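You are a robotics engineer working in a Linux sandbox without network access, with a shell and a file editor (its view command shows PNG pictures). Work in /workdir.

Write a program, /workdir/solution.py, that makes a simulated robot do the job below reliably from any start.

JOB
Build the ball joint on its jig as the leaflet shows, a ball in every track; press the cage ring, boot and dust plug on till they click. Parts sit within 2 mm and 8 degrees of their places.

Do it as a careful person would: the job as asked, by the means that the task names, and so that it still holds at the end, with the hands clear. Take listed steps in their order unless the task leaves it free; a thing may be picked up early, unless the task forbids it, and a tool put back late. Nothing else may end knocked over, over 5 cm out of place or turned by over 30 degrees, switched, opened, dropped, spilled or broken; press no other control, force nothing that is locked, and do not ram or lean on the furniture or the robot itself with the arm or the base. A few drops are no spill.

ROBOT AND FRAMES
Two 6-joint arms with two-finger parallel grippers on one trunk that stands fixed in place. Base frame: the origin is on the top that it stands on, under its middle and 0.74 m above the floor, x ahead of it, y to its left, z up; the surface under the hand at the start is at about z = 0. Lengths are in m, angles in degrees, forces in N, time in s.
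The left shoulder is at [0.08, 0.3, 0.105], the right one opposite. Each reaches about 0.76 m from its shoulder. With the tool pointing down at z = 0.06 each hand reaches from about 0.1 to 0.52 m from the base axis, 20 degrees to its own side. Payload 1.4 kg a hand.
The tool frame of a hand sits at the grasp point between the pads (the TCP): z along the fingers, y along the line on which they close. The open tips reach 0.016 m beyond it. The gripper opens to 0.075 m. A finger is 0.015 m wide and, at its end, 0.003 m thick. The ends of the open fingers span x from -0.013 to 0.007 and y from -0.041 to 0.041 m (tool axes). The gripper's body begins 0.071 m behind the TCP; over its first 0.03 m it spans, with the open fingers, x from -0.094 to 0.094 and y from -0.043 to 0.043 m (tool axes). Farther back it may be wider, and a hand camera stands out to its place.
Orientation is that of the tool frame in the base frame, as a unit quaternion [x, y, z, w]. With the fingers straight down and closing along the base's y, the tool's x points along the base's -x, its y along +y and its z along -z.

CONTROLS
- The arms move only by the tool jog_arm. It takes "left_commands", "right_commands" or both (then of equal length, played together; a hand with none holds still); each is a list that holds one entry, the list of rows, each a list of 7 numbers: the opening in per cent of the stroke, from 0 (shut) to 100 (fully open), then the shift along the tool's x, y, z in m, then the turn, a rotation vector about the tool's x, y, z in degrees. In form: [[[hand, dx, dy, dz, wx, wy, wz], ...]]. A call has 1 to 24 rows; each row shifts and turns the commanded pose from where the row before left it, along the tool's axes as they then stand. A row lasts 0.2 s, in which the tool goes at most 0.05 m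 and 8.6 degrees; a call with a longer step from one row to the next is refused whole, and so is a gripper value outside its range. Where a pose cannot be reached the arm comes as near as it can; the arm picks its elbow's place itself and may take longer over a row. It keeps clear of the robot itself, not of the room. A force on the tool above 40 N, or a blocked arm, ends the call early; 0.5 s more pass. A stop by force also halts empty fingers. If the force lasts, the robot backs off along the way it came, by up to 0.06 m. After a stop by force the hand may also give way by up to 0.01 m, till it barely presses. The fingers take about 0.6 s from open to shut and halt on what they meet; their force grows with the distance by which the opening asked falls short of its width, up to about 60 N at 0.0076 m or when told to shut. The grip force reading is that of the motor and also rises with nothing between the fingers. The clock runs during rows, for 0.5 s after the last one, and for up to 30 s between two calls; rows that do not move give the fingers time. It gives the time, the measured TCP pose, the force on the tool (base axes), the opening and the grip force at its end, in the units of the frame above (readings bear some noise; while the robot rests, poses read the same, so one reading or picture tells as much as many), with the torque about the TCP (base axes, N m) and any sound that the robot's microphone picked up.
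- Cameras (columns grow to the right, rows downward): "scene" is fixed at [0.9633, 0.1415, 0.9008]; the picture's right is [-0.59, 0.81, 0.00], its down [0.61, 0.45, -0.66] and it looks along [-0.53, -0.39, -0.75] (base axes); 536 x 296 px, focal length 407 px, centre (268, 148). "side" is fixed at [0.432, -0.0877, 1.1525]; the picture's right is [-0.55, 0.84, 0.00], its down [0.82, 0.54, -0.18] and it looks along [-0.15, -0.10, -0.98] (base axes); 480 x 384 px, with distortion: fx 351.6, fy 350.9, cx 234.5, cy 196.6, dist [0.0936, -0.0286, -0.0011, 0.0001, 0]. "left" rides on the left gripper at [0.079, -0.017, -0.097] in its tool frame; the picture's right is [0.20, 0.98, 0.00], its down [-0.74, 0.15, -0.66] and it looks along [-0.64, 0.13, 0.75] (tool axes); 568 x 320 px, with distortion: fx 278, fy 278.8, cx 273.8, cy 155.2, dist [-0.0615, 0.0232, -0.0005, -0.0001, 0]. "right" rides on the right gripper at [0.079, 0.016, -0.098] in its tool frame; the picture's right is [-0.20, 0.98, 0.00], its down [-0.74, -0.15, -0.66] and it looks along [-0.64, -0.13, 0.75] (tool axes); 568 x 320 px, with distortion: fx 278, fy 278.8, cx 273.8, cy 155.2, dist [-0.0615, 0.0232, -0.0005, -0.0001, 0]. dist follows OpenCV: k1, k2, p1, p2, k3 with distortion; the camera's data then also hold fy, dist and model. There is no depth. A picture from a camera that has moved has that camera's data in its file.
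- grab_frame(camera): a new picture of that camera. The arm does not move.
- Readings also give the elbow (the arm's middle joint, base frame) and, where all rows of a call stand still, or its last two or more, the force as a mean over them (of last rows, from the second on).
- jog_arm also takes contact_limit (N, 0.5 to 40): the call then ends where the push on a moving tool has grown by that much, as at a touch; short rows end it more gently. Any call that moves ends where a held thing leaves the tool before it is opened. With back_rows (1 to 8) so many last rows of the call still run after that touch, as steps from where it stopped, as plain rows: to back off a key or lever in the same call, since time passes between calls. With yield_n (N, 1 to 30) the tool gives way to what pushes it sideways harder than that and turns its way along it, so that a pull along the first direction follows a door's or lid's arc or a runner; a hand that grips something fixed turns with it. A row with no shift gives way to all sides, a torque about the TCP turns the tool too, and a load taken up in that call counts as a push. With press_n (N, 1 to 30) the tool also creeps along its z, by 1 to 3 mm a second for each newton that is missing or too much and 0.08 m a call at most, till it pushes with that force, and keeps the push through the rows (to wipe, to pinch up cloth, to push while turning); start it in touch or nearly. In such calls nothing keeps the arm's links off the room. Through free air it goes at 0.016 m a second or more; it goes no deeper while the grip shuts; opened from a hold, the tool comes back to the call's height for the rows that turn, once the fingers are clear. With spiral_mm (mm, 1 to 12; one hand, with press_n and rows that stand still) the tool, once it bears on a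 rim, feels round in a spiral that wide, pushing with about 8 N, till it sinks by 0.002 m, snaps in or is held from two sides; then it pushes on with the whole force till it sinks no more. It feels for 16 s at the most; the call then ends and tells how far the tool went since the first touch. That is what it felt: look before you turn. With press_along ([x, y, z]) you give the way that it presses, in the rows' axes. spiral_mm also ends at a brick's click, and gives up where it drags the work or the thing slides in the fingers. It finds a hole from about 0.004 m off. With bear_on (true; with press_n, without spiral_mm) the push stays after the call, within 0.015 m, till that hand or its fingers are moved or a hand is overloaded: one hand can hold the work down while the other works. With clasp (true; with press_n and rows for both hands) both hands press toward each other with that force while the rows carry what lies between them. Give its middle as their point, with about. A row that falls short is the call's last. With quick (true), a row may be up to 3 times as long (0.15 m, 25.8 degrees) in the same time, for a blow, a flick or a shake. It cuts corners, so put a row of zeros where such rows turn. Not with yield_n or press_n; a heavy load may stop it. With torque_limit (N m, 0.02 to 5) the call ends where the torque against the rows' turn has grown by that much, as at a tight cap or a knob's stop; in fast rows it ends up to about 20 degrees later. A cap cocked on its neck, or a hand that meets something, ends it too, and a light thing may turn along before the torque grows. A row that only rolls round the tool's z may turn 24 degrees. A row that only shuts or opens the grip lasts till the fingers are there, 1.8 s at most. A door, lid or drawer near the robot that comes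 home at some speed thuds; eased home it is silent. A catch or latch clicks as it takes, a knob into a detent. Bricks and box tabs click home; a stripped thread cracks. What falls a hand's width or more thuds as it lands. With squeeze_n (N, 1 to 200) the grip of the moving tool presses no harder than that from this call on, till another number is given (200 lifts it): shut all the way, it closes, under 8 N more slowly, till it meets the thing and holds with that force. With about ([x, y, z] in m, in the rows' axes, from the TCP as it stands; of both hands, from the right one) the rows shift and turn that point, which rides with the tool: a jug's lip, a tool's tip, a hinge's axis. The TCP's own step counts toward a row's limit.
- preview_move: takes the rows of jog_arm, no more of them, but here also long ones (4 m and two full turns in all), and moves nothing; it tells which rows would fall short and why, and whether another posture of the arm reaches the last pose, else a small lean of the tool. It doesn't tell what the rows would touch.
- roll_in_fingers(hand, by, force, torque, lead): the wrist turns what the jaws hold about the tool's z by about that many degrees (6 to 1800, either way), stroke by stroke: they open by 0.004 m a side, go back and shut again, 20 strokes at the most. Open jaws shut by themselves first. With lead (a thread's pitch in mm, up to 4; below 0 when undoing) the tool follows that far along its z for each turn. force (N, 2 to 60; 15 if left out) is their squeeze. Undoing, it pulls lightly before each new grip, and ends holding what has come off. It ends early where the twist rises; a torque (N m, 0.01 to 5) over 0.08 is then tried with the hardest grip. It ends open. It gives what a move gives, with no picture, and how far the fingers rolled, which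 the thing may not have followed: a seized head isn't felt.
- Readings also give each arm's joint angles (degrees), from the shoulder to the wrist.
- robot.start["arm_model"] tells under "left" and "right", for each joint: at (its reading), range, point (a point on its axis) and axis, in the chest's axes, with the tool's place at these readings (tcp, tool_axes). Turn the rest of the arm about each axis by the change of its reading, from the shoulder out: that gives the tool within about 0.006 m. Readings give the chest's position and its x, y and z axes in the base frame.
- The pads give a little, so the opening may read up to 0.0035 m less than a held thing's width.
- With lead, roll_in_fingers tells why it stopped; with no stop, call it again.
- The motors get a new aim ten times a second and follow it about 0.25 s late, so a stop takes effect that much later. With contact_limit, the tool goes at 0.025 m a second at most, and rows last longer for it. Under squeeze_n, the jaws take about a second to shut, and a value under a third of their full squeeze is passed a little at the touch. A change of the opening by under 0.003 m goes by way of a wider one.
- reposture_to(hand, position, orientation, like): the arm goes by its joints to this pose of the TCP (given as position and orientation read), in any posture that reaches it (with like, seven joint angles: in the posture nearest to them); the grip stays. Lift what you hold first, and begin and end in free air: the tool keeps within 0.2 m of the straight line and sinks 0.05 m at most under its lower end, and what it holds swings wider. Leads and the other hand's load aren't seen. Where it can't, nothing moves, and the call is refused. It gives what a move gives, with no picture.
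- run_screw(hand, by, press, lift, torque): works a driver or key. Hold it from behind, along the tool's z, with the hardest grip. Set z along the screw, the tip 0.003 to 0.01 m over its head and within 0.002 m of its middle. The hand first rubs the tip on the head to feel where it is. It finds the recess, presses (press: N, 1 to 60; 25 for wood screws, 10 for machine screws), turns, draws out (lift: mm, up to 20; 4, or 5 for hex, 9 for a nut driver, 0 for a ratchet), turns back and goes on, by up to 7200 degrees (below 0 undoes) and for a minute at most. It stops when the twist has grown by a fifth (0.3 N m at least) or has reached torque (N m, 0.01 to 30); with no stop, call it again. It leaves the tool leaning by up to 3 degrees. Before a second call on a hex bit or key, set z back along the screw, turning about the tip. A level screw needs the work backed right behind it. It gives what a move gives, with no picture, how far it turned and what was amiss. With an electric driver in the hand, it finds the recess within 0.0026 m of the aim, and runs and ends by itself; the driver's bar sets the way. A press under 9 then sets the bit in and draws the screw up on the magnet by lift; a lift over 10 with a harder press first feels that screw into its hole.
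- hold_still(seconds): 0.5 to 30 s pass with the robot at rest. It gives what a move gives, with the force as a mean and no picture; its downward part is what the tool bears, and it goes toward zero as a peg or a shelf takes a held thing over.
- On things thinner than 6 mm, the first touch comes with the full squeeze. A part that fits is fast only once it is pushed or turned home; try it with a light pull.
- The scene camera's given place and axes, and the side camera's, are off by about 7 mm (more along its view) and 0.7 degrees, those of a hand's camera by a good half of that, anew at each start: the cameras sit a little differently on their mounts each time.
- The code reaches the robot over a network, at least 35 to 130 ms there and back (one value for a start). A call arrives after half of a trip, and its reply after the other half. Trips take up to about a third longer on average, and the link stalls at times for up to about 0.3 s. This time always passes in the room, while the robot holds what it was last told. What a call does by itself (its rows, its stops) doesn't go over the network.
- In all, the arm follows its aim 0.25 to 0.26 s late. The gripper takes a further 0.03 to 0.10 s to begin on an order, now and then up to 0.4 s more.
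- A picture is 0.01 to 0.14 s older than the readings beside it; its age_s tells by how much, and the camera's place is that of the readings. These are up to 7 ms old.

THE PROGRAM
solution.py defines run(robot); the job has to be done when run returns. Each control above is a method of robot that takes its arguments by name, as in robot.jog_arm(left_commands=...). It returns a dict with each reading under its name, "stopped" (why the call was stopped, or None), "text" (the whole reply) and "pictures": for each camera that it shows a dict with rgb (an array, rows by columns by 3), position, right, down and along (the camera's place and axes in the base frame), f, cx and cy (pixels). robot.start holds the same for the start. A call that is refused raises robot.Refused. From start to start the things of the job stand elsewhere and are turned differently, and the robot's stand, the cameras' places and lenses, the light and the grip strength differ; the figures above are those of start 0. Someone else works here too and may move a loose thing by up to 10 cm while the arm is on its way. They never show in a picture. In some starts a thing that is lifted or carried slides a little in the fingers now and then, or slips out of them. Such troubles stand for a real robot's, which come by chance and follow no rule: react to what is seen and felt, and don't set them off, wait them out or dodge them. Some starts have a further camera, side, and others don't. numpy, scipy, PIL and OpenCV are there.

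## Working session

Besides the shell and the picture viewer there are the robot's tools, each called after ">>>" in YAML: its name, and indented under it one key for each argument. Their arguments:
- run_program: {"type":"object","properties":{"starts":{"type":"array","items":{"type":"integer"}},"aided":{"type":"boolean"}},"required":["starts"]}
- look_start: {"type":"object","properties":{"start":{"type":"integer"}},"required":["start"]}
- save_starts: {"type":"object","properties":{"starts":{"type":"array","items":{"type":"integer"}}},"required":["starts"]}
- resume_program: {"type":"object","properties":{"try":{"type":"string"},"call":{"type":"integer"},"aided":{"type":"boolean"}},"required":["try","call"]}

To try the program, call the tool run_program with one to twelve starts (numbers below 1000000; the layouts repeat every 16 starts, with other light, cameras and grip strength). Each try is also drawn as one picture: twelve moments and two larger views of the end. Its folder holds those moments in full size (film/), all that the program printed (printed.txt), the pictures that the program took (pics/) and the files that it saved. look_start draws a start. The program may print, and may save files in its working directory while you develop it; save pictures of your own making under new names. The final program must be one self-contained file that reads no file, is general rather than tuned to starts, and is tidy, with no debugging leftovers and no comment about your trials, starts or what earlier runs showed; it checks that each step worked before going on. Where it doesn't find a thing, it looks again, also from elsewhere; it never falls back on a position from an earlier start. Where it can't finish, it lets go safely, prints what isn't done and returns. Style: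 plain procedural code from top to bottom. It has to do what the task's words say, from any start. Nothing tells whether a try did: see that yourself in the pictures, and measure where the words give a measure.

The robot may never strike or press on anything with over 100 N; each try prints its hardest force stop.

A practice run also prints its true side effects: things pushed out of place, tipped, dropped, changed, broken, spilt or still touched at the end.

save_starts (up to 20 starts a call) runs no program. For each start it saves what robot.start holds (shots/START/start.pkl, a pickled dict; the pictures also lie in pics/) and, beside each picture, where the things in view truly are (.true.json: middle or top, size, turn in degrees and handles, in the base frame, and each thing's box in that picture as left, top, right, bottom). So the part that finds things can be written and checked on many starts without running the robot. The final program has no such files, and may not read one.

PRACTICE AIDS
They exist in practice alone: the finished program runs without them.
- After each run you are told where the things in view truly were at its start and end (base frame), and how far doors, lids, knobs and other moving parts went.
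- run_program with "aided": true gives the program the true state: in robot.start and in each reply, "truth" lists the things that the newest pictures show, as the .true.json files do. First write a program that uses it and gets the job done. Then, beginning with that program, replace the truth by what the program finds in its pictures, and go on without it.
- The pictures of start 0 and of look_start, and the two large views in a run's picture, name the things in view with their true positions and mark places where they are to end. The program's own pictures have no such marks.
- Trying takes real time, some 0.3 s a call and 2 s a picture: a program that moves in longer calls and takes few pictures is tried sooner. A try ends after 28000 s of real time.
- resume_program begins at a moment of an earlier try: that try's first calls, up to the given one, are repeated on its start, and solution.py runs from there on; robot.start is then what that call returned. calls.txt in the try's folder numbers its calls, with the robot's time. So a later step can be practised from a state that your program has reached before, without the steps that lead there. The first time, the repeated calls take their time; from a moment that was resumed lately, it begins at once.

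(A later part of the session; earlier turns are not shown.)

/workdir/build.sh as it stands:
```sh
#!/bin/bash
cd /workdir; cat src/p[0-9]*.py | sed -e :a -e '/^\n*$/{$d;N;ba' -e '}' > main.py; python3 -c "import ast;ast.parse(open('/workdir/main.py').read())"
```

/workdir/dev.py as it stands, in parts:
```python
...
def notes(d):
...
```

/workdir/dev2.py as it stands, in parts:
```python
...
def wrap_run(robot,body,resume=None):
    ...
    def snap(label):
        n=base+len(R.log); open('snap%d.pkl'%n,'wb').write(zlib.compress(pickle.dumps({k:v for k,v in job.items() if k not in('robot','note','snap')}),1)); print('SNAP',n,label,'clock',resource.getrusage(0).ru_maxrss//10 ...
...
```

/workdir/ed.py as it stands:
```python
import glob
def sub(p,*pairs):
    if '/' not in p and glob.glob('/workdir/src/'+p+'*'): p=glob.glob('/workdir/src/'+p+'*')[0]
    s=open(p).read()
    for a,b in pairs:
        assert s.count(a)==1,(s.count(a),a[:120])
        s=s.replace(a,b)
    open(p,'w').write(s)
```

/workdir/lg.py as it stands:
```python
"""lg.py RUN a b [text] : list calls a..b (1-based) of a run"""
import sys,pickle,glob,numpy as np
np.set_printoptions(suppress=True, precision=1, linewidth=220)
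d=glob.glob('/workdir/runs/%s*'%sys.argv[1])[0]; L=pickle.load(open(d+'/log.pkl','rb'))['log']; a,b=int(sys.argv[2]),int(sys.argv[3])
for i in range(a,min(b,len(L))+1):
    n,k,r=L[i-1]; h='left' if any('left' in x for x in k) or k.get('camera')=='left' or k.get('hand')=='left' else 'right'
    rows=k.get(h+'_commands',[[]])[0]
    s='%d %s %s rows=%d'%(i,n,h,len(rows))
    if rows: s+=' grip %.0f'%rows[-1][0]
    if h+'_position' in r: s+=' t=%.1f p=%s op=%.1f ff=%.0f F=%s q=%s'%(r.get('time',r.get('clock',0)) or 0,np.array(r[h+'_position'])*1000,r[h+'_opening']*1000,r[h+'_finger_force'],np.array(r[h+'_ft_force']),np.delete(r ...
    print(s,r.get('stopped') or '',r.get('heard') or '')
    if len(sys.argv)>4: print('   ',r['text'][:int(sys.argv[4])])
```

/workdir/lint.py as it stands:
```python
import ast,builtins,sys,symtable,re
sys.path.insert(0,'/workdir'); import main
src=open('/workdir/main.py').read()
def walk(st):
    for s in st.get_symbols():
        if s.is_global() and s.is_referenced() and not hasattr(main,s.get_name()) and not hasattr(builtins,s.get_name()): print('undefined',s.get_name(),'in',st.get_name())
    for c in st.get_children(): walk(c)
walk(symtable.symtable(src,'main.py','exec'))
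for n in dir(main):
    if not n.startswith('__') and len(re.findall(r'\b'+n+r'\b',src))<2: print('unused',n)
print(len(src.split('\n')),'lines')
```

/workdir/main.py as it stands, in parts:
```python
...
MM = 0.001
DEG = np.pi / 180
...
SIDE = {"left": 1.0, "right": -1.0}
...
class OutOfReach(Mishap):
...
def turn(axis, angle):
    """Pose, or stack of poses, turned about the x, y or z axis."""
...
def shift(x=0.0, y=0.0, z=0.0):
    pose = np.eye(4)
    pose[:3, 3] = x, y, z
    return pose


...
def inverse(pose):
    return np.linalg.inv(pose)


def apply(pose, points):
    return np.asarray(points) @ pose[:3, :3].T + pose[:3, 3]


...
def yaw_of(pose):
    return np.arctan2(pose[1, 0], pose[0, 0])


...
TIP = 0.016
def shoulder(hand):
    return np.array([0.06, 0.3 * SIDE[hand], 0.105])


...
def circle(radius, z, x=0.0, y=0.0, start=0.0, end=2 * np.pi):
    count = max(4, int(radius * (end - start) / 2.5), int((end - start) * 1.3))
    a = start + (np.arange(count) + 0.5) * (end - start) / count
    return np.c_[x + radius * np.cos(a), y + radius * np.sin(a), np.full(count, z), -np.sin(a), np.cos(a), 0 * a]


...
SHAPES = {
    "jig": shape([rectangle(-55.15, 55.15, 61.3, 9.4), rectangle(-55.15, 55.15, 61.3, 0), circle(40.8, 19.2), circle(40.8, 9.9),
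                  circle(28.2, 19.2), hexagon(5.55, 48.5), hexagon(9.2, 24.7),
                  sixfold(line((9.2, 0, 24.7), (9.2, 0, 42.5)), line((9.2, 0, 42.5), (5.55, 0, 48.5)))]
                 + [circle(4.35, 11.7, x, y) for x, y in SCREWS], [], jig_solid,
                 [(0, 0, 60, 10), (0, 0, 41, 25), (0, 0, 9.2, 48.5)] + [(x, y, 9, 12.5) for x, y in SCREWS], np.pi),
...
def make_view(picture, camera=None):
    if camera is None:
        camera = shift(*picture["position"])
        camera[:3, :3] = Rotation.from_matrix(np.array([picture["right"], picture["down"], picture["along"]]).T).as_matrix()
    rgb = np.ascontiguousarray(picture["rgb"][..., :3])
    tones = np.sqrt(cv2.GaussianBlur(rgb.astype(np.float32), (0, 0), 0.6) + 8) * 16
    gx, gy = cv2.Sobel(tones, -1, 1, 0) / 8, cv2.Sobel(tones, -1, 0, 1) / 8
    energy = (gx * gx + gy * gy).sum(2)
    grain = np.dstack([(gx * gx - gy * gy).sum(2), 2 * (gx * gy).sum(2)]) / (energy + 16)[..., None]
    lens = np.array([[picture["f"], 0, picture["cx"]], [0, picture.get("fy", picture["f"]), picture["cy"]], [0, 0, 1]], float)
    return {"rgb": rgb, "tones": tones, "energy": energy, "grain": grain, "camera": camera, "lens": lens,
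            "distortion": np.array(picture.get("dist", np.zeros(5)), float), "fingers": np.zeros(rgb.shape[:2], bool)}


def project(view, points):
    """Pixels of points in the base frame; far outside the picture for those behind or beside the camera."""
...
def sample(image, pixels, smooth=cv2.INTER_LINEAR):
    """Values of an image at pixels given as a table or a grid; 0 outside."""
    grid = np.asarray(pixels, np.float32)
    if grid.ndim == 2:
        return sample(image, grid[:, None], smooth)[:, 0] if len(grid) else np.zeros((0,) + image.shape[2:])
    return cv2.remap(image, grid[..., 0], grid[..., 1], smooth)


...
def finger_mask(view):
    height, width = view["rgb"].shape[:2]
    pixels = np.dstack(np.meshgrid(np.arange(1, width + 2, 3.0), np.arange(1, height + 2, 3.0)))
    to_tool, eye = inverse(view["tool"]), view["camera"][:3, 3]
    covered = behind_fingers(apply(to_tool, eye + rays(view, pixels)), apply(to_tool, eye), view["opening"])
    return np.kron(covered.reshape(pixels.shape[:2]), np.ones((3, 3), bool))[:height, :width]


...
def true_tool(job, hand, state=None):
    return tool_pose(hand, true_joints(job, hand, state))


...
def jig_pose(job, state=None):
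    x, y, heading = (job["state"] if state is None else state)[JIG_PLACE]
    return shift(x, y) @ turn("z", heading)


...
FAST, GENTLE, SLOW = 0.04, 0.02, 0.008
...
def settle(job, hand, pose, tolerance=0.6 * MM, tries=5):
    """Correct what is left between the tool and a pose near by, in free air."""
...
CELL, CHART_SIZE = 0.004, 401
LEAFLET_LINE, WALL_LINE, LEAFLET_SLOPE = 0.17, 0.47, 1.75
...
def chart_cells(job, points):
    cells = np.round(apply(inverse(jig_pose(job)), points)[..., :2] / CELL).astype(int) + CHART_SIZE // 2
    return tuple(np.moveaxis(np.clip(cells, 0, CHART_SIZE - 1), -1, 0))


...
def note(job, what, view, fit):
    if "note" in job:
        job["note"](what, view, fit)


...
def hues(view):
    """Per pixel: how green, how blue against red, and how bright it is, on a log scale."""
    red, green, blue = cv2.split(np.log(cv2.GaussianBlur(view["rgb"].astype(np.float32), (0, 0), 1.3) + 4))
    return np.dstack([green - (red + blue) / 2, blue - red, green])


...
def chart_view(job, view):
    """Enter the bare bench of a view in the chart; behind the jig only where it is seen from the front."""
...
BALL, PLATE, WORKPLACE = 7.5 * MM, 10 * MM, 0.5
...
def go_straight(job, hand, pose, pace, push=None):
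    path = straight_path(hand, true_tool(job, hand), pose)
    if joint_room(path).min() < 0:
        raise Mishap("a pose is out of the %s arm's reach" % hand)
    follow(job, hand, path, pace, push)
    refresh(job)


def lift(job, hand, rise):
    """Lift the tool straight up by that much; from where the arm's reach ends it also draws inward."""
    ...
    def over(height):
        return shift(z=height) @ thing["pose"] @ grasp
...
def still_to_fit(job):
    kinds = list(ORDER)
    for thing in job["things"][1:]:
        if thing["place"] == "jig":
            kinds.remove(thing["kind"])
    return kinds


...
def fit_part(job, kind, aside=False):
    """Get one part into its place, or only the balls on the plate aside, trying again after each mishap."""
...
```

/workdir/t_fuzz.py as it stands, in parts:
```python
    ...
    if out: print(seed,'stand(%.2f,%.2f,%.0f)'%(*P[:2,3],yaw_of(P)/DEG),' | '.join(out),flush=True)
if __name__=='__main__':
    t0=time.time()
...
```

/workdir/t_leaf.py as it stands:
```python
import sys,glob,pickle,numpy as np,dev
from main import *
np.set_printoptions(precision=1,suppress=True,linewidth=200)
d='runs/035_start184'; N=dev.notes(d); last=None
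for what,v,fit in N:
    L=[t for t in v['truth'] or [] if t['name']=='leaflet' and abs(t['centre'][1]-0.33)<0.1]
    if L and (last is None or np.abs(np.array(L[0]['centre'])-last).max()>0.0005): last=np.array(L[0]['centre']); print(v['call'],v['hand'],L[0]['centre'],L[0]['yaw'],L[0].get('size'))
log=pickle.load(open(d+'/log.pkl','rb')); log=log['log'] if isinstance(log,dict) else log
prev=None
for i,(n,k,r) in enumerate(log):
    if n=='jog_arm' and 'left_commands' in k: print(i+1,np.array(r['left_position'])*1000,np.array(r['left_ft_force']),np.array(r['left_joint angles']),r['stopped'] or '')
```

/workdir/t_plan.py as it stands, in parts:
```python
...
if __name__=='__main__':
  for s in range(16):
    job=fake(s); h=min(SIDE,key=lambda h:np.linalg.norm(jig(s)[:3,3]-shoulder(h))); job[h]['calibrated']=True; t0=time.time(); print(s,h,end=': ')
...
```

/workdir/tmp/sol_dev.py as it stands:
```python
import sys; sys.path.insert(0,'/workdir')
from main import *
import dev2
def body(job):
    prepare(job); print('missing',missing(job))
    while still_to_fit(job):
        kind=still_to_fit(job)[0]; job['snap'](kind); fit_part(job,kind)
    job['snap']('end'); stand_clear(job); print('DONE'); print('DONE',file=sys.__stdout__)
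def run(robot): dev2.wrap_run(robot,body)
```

```bash
cd /workdir && python3 t_leaf.py | awk '$1>500 && $1<545' | cut -c1-130; cat > t_leaf2.py <<'E'
import sys,glob,pickle,numpy as np,dev,cv2
from main import *
np.set_printoptions(precision=3,suppress=True,linewidth=200)
d='runs/035_start184'
ims=[]
for n in (128,388,587):
    job=dev.snap('035_start184',n); ch=job['chart']
    lv=(ch['distances'][...,:8]<0).sum(2)
    im=cv2.applyColorMap(np.uint8(lv*30),cv2.COLORMAP_JET); im[ch['bare']]=(255,255,255)
    J=jig_pose(job)
    def cell(p): c=chart_cells(job,np.array([[p[0],p[1],0]])); return int(c[1][0]),int(c[0][0])
    L=shift(0.469,0.319)@turn('z',-9*DEG)
    cv2.polylines(im,[np.array([cell(apply(L,[x,y,0])) for x,y in ((-.21,-.0965),(.21,-.0965),(.21,.0965),(-.21,.0965))])],True,(0,0,0),1)
    for h in SIDE: cv2.circle(im,cell(shoulder(h)),4,(0,0,0),-1)
    ims.append(im)
cv2.imwrite('tmp/m1.png',np.hstack(ims))
E
python3 t_leaf2.py
```

```text
541 left [0.478, 0.347, 0.133] -2.0 [0.42, 0.193, 0.265]
528 [174.2 367.6 167.1] [-0.8  1.1  0.1] [-35.4 -39.3   0.  120.4  77.5  85.4  -2.8] 
530 [174.1 367.7 167.2] [0.4 0.  0.1] [-35.5 -39.4   0.  120.4  77.5  85.4  -2.8] 
532 [246.8  31.5  99.9] [-3.   9.  -2.9] [ 71.6  26.1   0.   85.9  80.9 110.6 -56. ] 
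534 [246.9  31.  100.3] [-1.4  5.  -1.6] [ 71.6  26.1   0.   85.7  81.  110.6 -56.2] 
536 [ 47.5  81.7 123.9] [ 0.7 -6.   2.5] [ 93.3   3.2   0.  102.9  79.7  89.7  -1.5] 
538 [ 47.7  82.1 123.9] [ 0.9 -4.   1.4] [ 93.3   3.2   0.  102.9  79.8  89.7  -1.5] 
540 [460.6 276.6 106.1] [-3.2 -0.4 -0.3] [  9.1  28.6   0.   72.8  78.9  88.8 -92.6] 
542 [460.6 277.  106. ] [-3.8 -0.9  0.2] [  9.1  28.6   0.   72.8  78.9  88.8 -92.6] 
544 [207.2 216.1  95.3] [ 3.  -4.3  3.2] [ 60.6 -19.6   0.  132.4  72.7 106.5 -71.1] 
```

View /workdir/tmp/m1.png

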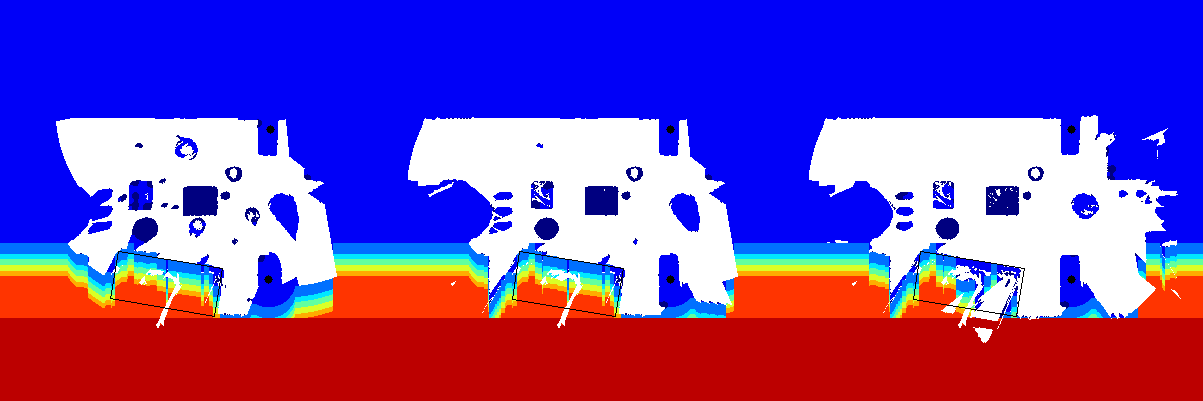

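```bash
cd /workdir && grep -n "def slim" -A10 dev.py; grep -n "def fat\|def full" -A10 dev.py; sed -n 20p dev2.py | cut -c150-420; cat > t_leaf3.py <<'E'
import sys,glob,pickle,numpy as np,dev,cv2
from main import *
import main as M
def fat(v):
    w=make_view({'rgb':v['rgb'],'f':v['lens'][0,0],'fy':v['lens'][1,1],'cx':v['lens'][0,2],'cy':v['lens'][1,2],'dist':v['distortion']},v['camera'])
    w.update({k:v[k] for k in ('hand','tool','opening')}); w['fingers']=finger_mask(w)
    w['hues']=hues(w)-np.float32(v['bench']); calm=cv2.GaussianBlur(w['energy'],(0,0),1.0)<30
    w['bare']=(np.linalg.norm(w['hues'][...,:2]/[0.018,0.04],axis=2)<1)&(w['hues'][...,2]>-0.8)&calm&~w['fingers']
    return w
if __name__=='__main__':
    N=dev.notes('runs/035_start184'); steps=(np.arange(CHART_SIZE)-CHART_SIZE//2)*CELL
    local=np.dstack([*np.meshgrid(steps,steps,indexing='ij'),np.zeros((CHART_SIZE,CHART_SIZE))]); res=[]
    for i,(what,v,fit) in enumerate(N):
        if not what.startswith('observe') or v['call']>540: continue
        w=fat(v); job={'chart':{'local':local,'bare':np.zeros((CHART_SIZE,CHART_SIZE),bool)},'state':np.r_[np.zeros(48),v['jig'][:2,3],yaw_of(v['jig'])]}
        chart_view(job,w); p=apply(inverse(shift(0.469,0.319)@turn('z',-9*DEG))@v['jig'],local)
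        n=(job['chart']['bare']&(abs(p[...,0])<0.2)&(abs(p[...,1])<0.085)).sum()
        if n>30:
            im=w['rgb'].copy(); im[w['bare']]=im[w['bare']]*0.6+np.array([0,100,0]); cv2.putText(im,'%d %d'%(v['call'],n),(2,15),0,.6,(255,255,0),2); res.append((n,im[...,::-1]))
    print([r[0] for r in res]); out=[r[1] for r in sorted(res,key=lambda r:-r[0])[:6]]
    while len(out)%3: out.append(out[0]*0)
    cv2.imwrite('tmp/m1.png',np.vstack([np.hstack(out[i:i+3]) for i in range(0,len(out),3)]))
E
python3 t_leaf3.py
```

```text
37:def slim(view):
38-    return {k: v for k, v in view.items() if k not in ('tones', 'energy', 'grain')}
39-def fat(v, M):
40-    w = M.make_view(dict(rgb=v['rgb'], f=v['lens'][0, 0], fy=v['lens'][1, 1], cx=v['lens'][0, 2], cy=v['lens'][1, 2], dist=v['distortion']), v['camera'])
41-    w.update(v); return w
39:def fat(v, M):
40-    w = M.make_view(dict(rgb=v['rgb'], f=v['lens'][0, 0], fy=v['lens'][1, 1], cx=v['lens'][0, 2], cy=v['lens'][1, 2], dist=v['distortion']), v['camera'])
41-    w.update(v); return w
=base+len(R.log),bench=np.median(job[view['hand']].get('bench samples',[[0,0,0]])[-1500:],0))
[np.int64(39), np.int64(39), np.int64(49), np.int64(44), np.int64(774), np.int64(58)]
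```

View /workdir/tmp/m1.png

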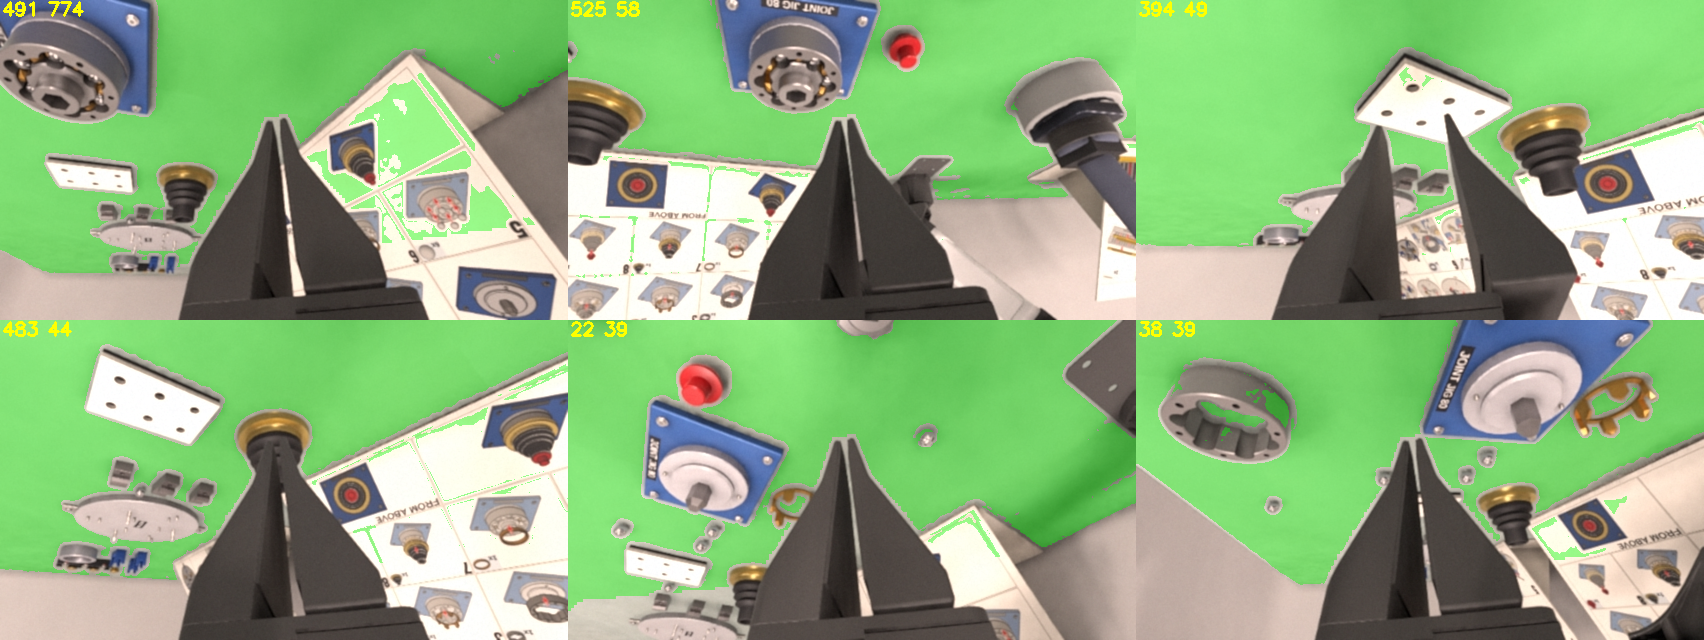

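```bash
cd /workdir && cp -r src tmp/src_034 && cp main.py tmp/main_034.py && PYTHONPATH=. python3 - <<'E'
from ed import sub
sub('p09',('''    """Enter the bare bench of a view in the chart; behind the jig only where it is seen from the front."""
''','''    """Enter the bare bench of a view in the chart; behind the jig only as far as it runs on unbroken from the front."""
'''),('''    bare = cv2.erode(np.uint8(view["bare"]), np.ones((3, 3)), borderValue=0)
    frontal = (chart["local"][..., 0] < LEAFLET_LINE) | (offsets[..., 0] > 0.8 * abs(offsets[..., 1]))
    seen = sample(bare, project(view, apply(jig_pose(job), chart["local"])), cv2.INTER_NEAREST) > 0
    chart["bare"] |= seen & frontal & (np.linalg.norm(offsets, axis=2) < 0.6)
''','''    _, patches = cv2.connectedComponents(cv2.erode(np.uint8(view["bare"]), np.ones((3, 3)), borderValue=0))
    patches = sample(np.float32(patches), project(view, apply(jig_pose(job), chart["local"])), cv2.INTER_NEAREST)
    in_front = chart["local"][..., 0] < LEAFLET_LINE
    behind = np.isin(patches, patches[in_front]) & (offsets[..., 0] > 0.8 * abs(offsets[..., 1]))
    chart["bare"] |= (patches > 0) & (in_front | behind) & (np.linalg.norm(offsets, axis=2) < 0.6)
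'''))
E
./build.sh; cat > t_leaf4.py <<'E'
import sys,glob,pickle,numpy as np,dev,cv2
sys.path.insert(0,'tmp')
import main as M, main_034 as O
from main import *
from t_leaf3 import fat
steps=(np.arange(CHART_SIZE)-CHART_SIZE//2)*CELL
local=np.dstack([*np.meshgrid(steps,steps,indexing='ij'),np.zeros((CHART_SIZE,CHART_SIZE))]); ims=[]
for r in sys.argv[1:]:
  for d in sorted(glob.glob('/workdir/runs/%s*'%r)):
    try: N=dev.notes(d)
    except Exception: continue
    bare=[np.zeros((CHART_SIZE,CHART_SIZE),bool) for _ in range(2)]; L=None; J=N[-1][1]['jig']
    for what,v,fit in N:
        for t in v['truth'] or []:
            if t['name']=='leaflet' and L is None and np.linalg.norm(np.array(t['centre'][:2])-J[:2,3])<0.42: L=t
        if not (what.startswith('observe') or what.startswith('ball ') or what in SHAPES and what!='jig') or fit is None and not what.startswith('observe'): continue
        w=fat(v)
        for mod,b in zip((O,M),bare):
            mod.chart_view({'chart':{'local':local,'bare':b},'state':np.r_[np.zeros(48),v['jig'][:2,3],yaw_of(v['jig'])]},w)
    if L is None: continue
    p=apply(inverse(shift(*L['centre'][:2])@turn('z',L['yaw']*DEG))@J,local); ins=(abs(p[...,0])<0.19)&(abs(p[...,1])<0.075)
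    out=(local[...,0]>LEAFLET_LINE)&~ins
    print(d[-12:],'false',[int((b&ins).sum()) for b in bare],'true',[int((b&out).sum()) for b in bare],flush=True)
E
python3 t_leaf4.py 035 033
```

```text
035_start170 false [0, 0] true [10751, 10728]
035_start171 false [0, 0] true [9990, 8575]
035_start172 false [0, 0] true [7276, 6905]
035_start173 false [0, 0] true [8010, 7946]
035_start174 false [0, 0] true [7496, 7468]
035_start177 false [0, 0] true [7223, 7194]
035_start184 false [1250, 12] true [11021, 10094]
035_start191 false [50, 50] true [6402, 6402]
035_start200 false [0, 0] true [7994, 7992]
033_start140 false [0, 0] true [9931, 9929]
033_start145 false [0, 0] true [7602, 7599]
033_start146 false [0, 0] true [10757, 10748]
033_start147 false [0, 0] true [1696, 1636]
033_start148 false [0, 0] true [8183, 8139]
033_start149 false [0, 0] true [11969, 11963]
033_start150 false [0, 0] true [8511, 8511]
033_start151 false [0, 0] true [9643, 9497]
033_start156 false [0, 0] true [7347, 7345]
033_start159 false [0, 0] true [4785, 4736]
```

```bash
cd /workdir && PYTHONPATH=. python3 - <<'E'
from ed import sub
sub('p10',('''            tip = np.array([-back, aside,''','''            if kind == "ball":  # pitched fingers reach well past it, for from their very tips it would shoot out of reach
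                back -= np.interp(pitch, [10 * DEG, 30 * DEG], [0, 4.5])
            tip = np.array([-back, aside,'''))
sub('p11',('''BALL_SQUEEZE = 15.0''','''BALL_SQUEEZE = 7.0'''),
('''    settle(job, hand, over(hover), 1.3 * MM, 3)
    if kind == "ball":
        go_straight(job, hand, over(0.0), SLOW, push=1.5)
''','''    settle(job, hand, over(hover), 1.3 * MM, 3)
    for attempt in range(3 if kind == "ball" else 0):
        if attempt:
            lift(job, hand, 2 * hover)
            settle(job, hand, over(hover), 1.3 * MM, 3)
        go_straight(job, hand, over(0.0), SLOW, push=1.5)
        note(job, "   pad margin %.1f" % (pad_margin(job, hand, thing) / MM), None, None)
        if pad_margin(job, hand, thing) > 2.5 * MM:
            return
'''),
('''def straddle(job, hand, thing, grasp):''','''def pad_margin(job, hand, ball):
    """How far a ball's middle lies inside the tips and the back edges of the pads."""
    x, _, z = apply(inverse(true_tool(job, hand)) @ ball["pose"], [0, 0, BALL])
    return min(6 * MM - x, TIP - z)


def straddle(job, hand, thing, grasp):'''))
E
./build.sh; python3 lint.py; sed -n 1,12p t_plan.py | cut -c1-200
cat > solution.py <<'E'
import sys; sys.path.insert(0,'/workdir')
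from main import *
import dev2
def body(job):
    for _ in range(2):
        kind=still_to_fit(job)[0]; job['snap'](kind); fit_part(job,kind)
    job['snap']('end')
def run(robot): dev2.wrap_run(robot,body,('035_start184',320))
E
```

```text
undefined x in top
undefined y in top
undefined rim in top
2516 lines
from t_lay2 import *
import time,sys
NAME={'steel ball':'ball','rubber boot':'boot'}
def fake(s):
    job={'things':[{'kind':'jig','place':'jig','from_jig':np.eye(4)}],'dice':np.random.default_rng(1)}; start_filter(job); P=jig(s); job['state'][JIG_PLACE]=P[0,3],P[1,3],yaw_of(P)
    for h in SIDE: job[h]=dict(joints=joints_for(h,shift(.4,.3*SIDE[h],.12)@pointing(0)),slack=np.zeros(6),opening=.075,held=None)
    refresh(job); start_chart(job); start_search(job); T=things(s); pts=apply(P,job['chart']['local']); bare=np.ones(pts.shape[:2],bool)
    for t in T:
        if t['name'] in PARTS: job['things'].append(set_pose(job,{'kind':NAME.get(t['name'],t['name']),'place':'bench','merit':1},shift(*t['centre'][:2],.01*(t['name']=='steel ball' and t['centre'][2]
        else:
            l=apply(inverse(shift(*t['centre'][:2])@turn('z',t['yaw']*DEG)),pts); bare&=~(abs(l[...,:2])<np.array(t['size'][:2])/2+.004).all(2)
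            if t['name']=='leaflet': bare&=~((abs(l[...,0])<t['size'][0]/2)&(job['chart']['local'][...,0]>apply(inverse(P),np.array(t['centre']))[0]))
```

>>> resume_program:
  try: "035_start184"
  call: 320
  aided: true

```text
start 184: the program ran to its end; ended at 495 s after 85 calls; force stops 0; side effects: none; picture: runs/036_start184/film.png
truly, at the start (base frame, m): outer race middle [0.383, -0.222, 0.013], turned 5.0 degrees; ball cage middle [0.339, 0.08, 0.009], turned 68.0 degrees; inner race middle [0.124, 0.037, 0.017], turned -96.0 degrees; steel ball middle [0.192, 0.144, 0.008], turned 162.0 degrees; steel ball middle [0.575, -0.237, 0.008], turned 51.0 degrees; steel ball middle [0.483, -0.097, 0.008], turned -9.0 degrees; steel ball middle [0.472, 0.0, 0.008], turned 78.0 degrees; steel ball middle [0.639, -0.027, 0.008], turned 162.0 degrees; steel ball middle [0.43, 0.007, 0.008], turned 80.0 degrees; cage ring middle [0.197, -0.128, 0.006], turned 165.0 degrees; rubber boot middle [0.548, 0.096, 0.035], turned -135.0 degrees; dust plug middle [0.231, -0.039, 0.015], turned -112.0 degrees; leaflet middle [0.463, 0.321, 0.133], turned -9.0 degrees; ball holder middle [0.565, -0.037, 0.005], turned 0.0 degrees; stepped jaw middle [0.719, 0.083, 0.012], turned 3.0 degrees; stepped jaw middle [0.719, 0.027, 0.012], turned -6.0 degrees
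truly, at the end (base frame, m): outer race middle [0.33, -0.017, 0.033], turned 60.0 degrees; ball cage middle [0.33, -0.017, 0.034], turned 61.0 degrees; inner race middle [0.33, -0.017, 0.042], turned -120.0 degrees; steel ball middle [0.343, 0.007, 0.036], turned 90.0 degrees; steel ball middle [0.316, 0.006, 0.036], turned 171.0 degrees; steel ball middle [0.343, -0.041, 0.036], turned 108.0 degrees; steel ball middle [0.303, -0.017, 0.036], turned 159.0 degrees; steel ball middle [0.358, -0.018, 0.036], turned 141.0 degrees; steel ball middle [0.317, -0.041, 0.036], turned 135.0 degrees; cage ring middle [0.197, -0.128, 0.006], turned 165.0 degrees; rubber boot middle [0.548, 0.096, 0.035], turned -135.0 degrees; dust plug middle [0.231, -0.039, 0.015], turned -112.0 degrees; leaflet middle [0.463, 0.321, 0.133], turned -9.0 degrees; roller middle [-0.112, -0.172, 0.016], turned 0.0 degrees; thumb nut middle [-0.145, -0.047, 0.007], turned -90.0 degrees; roller middle [-0.145, -0.172, 0.016], turned 0.0 degrees
```

```bash
cd /workdir && grep -v "observe\|jig " runs/036_start184/out.txt | cut -c1-150; python3 t_inhand.py 036 | tail -3; python3 lg.py 036_start184 1 40 0 | grep "grip 0" | head -4 | cut -c1-200; python3 t_plan.py 0 8 15 2>&1 | tail -40 | cut -c1-150 | grep -i "ball\|none" | head -24
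```

```text
SNAP 320 ball clock 150
328 #0 ball 3.2 0.84 0 [641.32 -26.08   1.5 ] y0.0 t0.0 TRUE c [639. -27.   8.] d [2.32 0.92 1.  ] yaw 12.0 tilt 0
328     ball at [644.56 -25.56   0.  ] 
330 #1 ball 1.1 1.05 0 [644.01 -24.21  -0.96] y0.0 t0.0 TRUE c [639. -27.   8.] d [ 5.01  2.79 -1.46] yaw 12.0 tilt 0
330     ball at [645.94 -24.35  -1.28] 
332     touch step 6.0 of 9.0 tips 9.3 
333     touch step 7.7 of 9.0 tips 1.6 
334     touch step 1.1 of 9.0 tips 0.4 
337 #2 ball -1.6 1.14 0 [641.73 -24.73   0.34] y0.0 t0.0 TRUE c [639. -27.   8.] d [ 2.73  2.27 -0.16] yaw 12.0 tilt 0
337     ball at [641.69 -24.89   0.37] 
341     pad margin 3.4 
342     shut on ball 14.0 tips 0.1 
344 #3 held ball 0.00 0 [638.24 -24.61  13.24] y0.4 t0.9 TRUE c [635. -27.  20.] d [3.35 2.43 0.74] yaw 13.0 tilt 1
350 #4 held ball 0.00 0 [364.4  -12.92  70.26] y0.4 t0.3 TRUE c [360. -15.  75.] d [4.4  2.05 2.76] yaw -5.0 tilt 25
354 #6 held ball 0.00 0 [363.81 -15.05  48.79] y0.6 t0.1 TRUE c [361. -17.  54.] d [2.82 1.96 2.29] yaw -5.0 tilt 25
354  off [ 0.38 -0.32 48.99] 0.2 tilt 0.1 
359 #9 tracks [0.1] 
363 #11 tracks [0.42] 
SNAP 363 ball clock 172
367 #12 ball 4.0 0.97 0 [ 575.38 -233.99   -0.32] y0.0 t0.0 TRUE c [ 575. -237.    8.] d [ 0.38  3.01 -0.82] yaw 21.0 tilt 0
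367     ball at [ 575.07 -233.96    0.  ] 
369 #13 ball 4.8 1.12 0 [ 575.17 -232.92   -0.04] y0.0 t0.0 TRUE c [ 575. -237.    8.] d [ 0.17  4.08 -0.54] yaw 21.0 tilt 0
369     ball at [ 575.47 -233.3    -0.32] 
372     touch step 8.5 of 7.2 tips 6.7 
373     touch step 7.0 of 7.2 tips -0.3 
374     touch step 1.7 of 7.2 tips -2.0 
375     touch step 0.5 of 7.2 tips -2.5 
378 #14 ball 8.5 1.43 0 [ 579.25 -234.31   -0.52] y0.0 t0.0 TRUE c [ 575. -237.    8.] d [ 4.25  2.69 -1.02] yaw 21.0 tilt 0
378     ball at [ 579.67 -234.1    -2.29] 
382     pad margin 4.3 
383     shut on ball 14.0 tips 0.8 
385 #15 held ball 0.00 0 [ 579.16 -238.47   10.32] y-0.8 t0.6 TRUE c [ 574. -240.   20.] d [ 5.21  1.59 -2.18] yaw 19.0 tilt 20
391 #16 held ball 0.00 0 [323.86  13.03  69.25] y0.7 t0.1 TRUE c [317.  12.  77.] d [ 6.85  1.02 -0.25] yaw 20.0 tilt 20
396 #18 held ball 0.00 0 [323.33   8.    49.29] y0.2 t0.3 TRUE c [316.   7.  58.] d [ 7.29  1.   -1.21] yaw 20.0 tilt 19
396  off [-1.36 -0.73 49.79] -0.1 tilt 0.5 
401 #21 tracks [0.1] 
405 #23 tracks [0.4] 
SNAP 405 end clock 179
18 28 1 true [-3.   0.2 11.8] [0. 0. 0.] max z 11.8 max x -3.0 est [-0.6 -0.  11.3] [0. 0. 0.] err [ 2.4 -0.2 -0.5] [0. 0. 0.]
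28 50 1 true [ 0.  -0.  12.8] [0. 0. 0.] max z 12.8 max x 0.0 est [ 2.  -0.   9.5] [0. 0. 0.] err [ 2.   0.  -3.3] [0. 0. 0.]
036_start184 44 0.64 [ 0.  -0.  12.8] [ 2.  -0.   9.5] 14.0
22 jog_arm right rows=1 grip 0 t=419.0 p=[631.8 -26.9  15.2] op=14.0 ff=6 F=[-0.9 -1.9  1.3] q=[27.4 60.7 46.3 30.1 99.5  9.5]  
23 jog_arm right rows=6 grip 0 t=420.9 p=[628.5 -26.6  28.4] op=14.0 ff=6 F=[-5.9 -3.9 -2.4] q=[27.4 60.1 44.2 33.3 99.2  9.3]  
25 jog_arm right rows=7 grip 0 t=423.0 p=[626.5 -27.1  68.5] op=14.0 ff=6 F=[-4.8 -3.1 -1.6] q=[27.5 61.  33.1 43.6 99.1  9.1]  
26 preview_move right rows=24 grip 0  
    hand,g,spot=plan_move(job,t,list(SIDE)); print('%s %s%.0f%s'%(kind[:1]+kind.split()[-1][:2],hand[0],-np.arcsin(g[2,0])/DEG,'' if spot is None else
    np.linalg.norm((np.atleast_2d(joints)[:, None] - job[hand]["barred"]) * [1, 1, 1, 0.6, 0.6, 0.3], axis=2).min(1) / 4 - 0.015]
```

```bash
cd /workdir && sed -i "s/plan_move(job,t,list(SIDE))/plan_move(job,t)/; s/opening=.075,held=None)/opening=.075,held=None,barred=np.full((1,6),9.0),parked=False,calibrated=True)/" t_plan.py && python3 t_plan.py 0 8 15 2 10 2>&1 | tail -20 | cut -c1-250
```

```text
0 right: ora r5 bca r5 ira r15 bba r15 bba r40 cri r5 bbo l15 dpl r15 3.0s
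1 right: ora r5 bca r5 ira r10 bba r5 bba r0 bba r5 bba r5 bba r5 bba r5 cri r10 bbo r25 dpl r10 4.4s
2 left: ora l5 bca l-5 ira l10 bba l-20 bba l5 bba l5 bba l5 bba l25 bba l45 cri l10 bbo l10 dpl l5 4.2s
3 left: ora l5 bca l-15 ira l10 bba l0 bba l5 bba l5 bba l5 bba l5 bba l10 cri l10 bbo l5 dpl l5 4.6s
4 right: ora r5 bca r5 ira r10 bba r-25 bba r5 bba r-5 bba r5 bba r5 bba r5 cri r-5 bbo r10 dpl r10 6.0s
5 left: ora l5 bca l5 ira l10 bba l0 bba l5 bba l5 cri l10 bbo l10 dpl l5 3.2s
6 left: ora l5 bca l20 ira l10 bba l0 bba l15 bba l5 bba l10 bba l5 bba l35 cri l10 bbo l5 dpl l10 5.0s
7 left: ora l5 bca l5 ira l10 bba l0 bba l0 bba l0 bba l5 bba l5 bba l-15 cri l10 bbo l10 dpl l5 4.5s
8 right: ora r5 bca r10 ira r10 bba l5 bba r10 bba r15 bba r20 bba r20 bba r45 cri r10 bbo l25 dpl l15 5.1s
9 left: ora l5 bca l5 ira l10 bba l0 bba l0 bba l5 bba l5 bba l5 bba l5 cri l10 bbo l20 dpl l5 5.1s
10 left: ora l5 bca l5 ira l10 bba l5 bba l5 bba l5 bba r0 bba r5 bba r10 cri l10 bbo r15 dpl l10 5.8s
11 left: ora l5 bca l5 ira l10 bba l0 bba l5 bba l5 bba l0 bba l10 bba l10 cri l10 bbo r25 dpl l10 5.1s
12 left: ora l5 bca l5 ira l10 bba l5 bba l-15 bba r5 bba r-10 bba r5 bba r5 cri r10 bbo r15 dpl l10 6.0s
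13 left: ora l5 bca l5 ira l10 bba l0 bba l5 bba l-20 bba l5 bba l5 bba l35 cri l10 bbo l5 dpl l-10 5.4s
14 right: ora r5 bca r-15 ira r10 Traceback (most recent call last):
  File "/workdir/t_plan.py", line 22, in <module>
    hand,g,spot=plan_move(job,t); print('%s %s%.0f%s'%(kind[:1]+kind.split()[-1][:2],hand[0],-np.arcsin(g[2,0])/DEG,'' if spot is None else 'RELAY'),end=' ')
    ^^^^^^^^^^^
TypeError: cannot unpack non-iterable NoneType object
```

```bash
cd /workdir && sed -n 18,26p t_plan.py | cut -c1-260; sed -i "s/hand,g,spot=plan_move(job,t);/hand,g,spot=plan_move(job,t) or ('NONE%s'%over_plate(job,t['pose'][:3,3]),np.eye(4),None);/; s/hand\[0\],-np/hand[0] if len(hand)<6 else hand,-np/; s/range(16)/(14,15)/" t_plan.py; python3 t_plan.py | cut -c1-200
```

```text
        c=sorted(on_bench(job,kind),key=lambda t:np.linalg.norm(t['pose'][:3,3]-shoulder(h)))
        if not c: continue
        t=c[0]
        try:
            hand,g,spot=plan_move(job,t); print('%s %s%.0f%s'%(kind[:1]+kind.split()[-1][:2],hand[0],-np.arcsin(g[2,0])/DEG,'' if spot is None else 'RELAY'),end=' ')
            job[hand].update(calibrated=True,parked=False); job[OTHER[hand]]['parked']=True
        except Trouble as e: print('FAIL',kind,end=' ')
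        t.update(place='jig',from_jig=free_seats(job,kind)[0]@shift(z=HEIGHTS[kind][0]*MM)); refresh(job)
    print('%.1fs'%(time.time()-t0),flush=True)
14 right: ora r5 bca r-15 ira r10 bba NONETrue-0 Traceback (most recent call last):
  File "/workdir/t_plan.py", line 23, in <module>
    job[hand].update(calibrated=True,parked=False); job[OTHER[hand]]['parked']=True
    ~~~^^^^^^
KeyError: 'NONETrue'
```

```bash
cd /workdir && sed -i "s/(14,15)/(15,)/" t_plan.py; python3 t_plan.py | cut -c1-200; cp tmp/sol_dev.py solution.py
```

```text
15 right: ora r5 bca r5 ira r20 bba r5 bba r10 bba r10 bba l25 bba r40 bba r40 cri r10 bbo l10 dpl r10 4.8s
```

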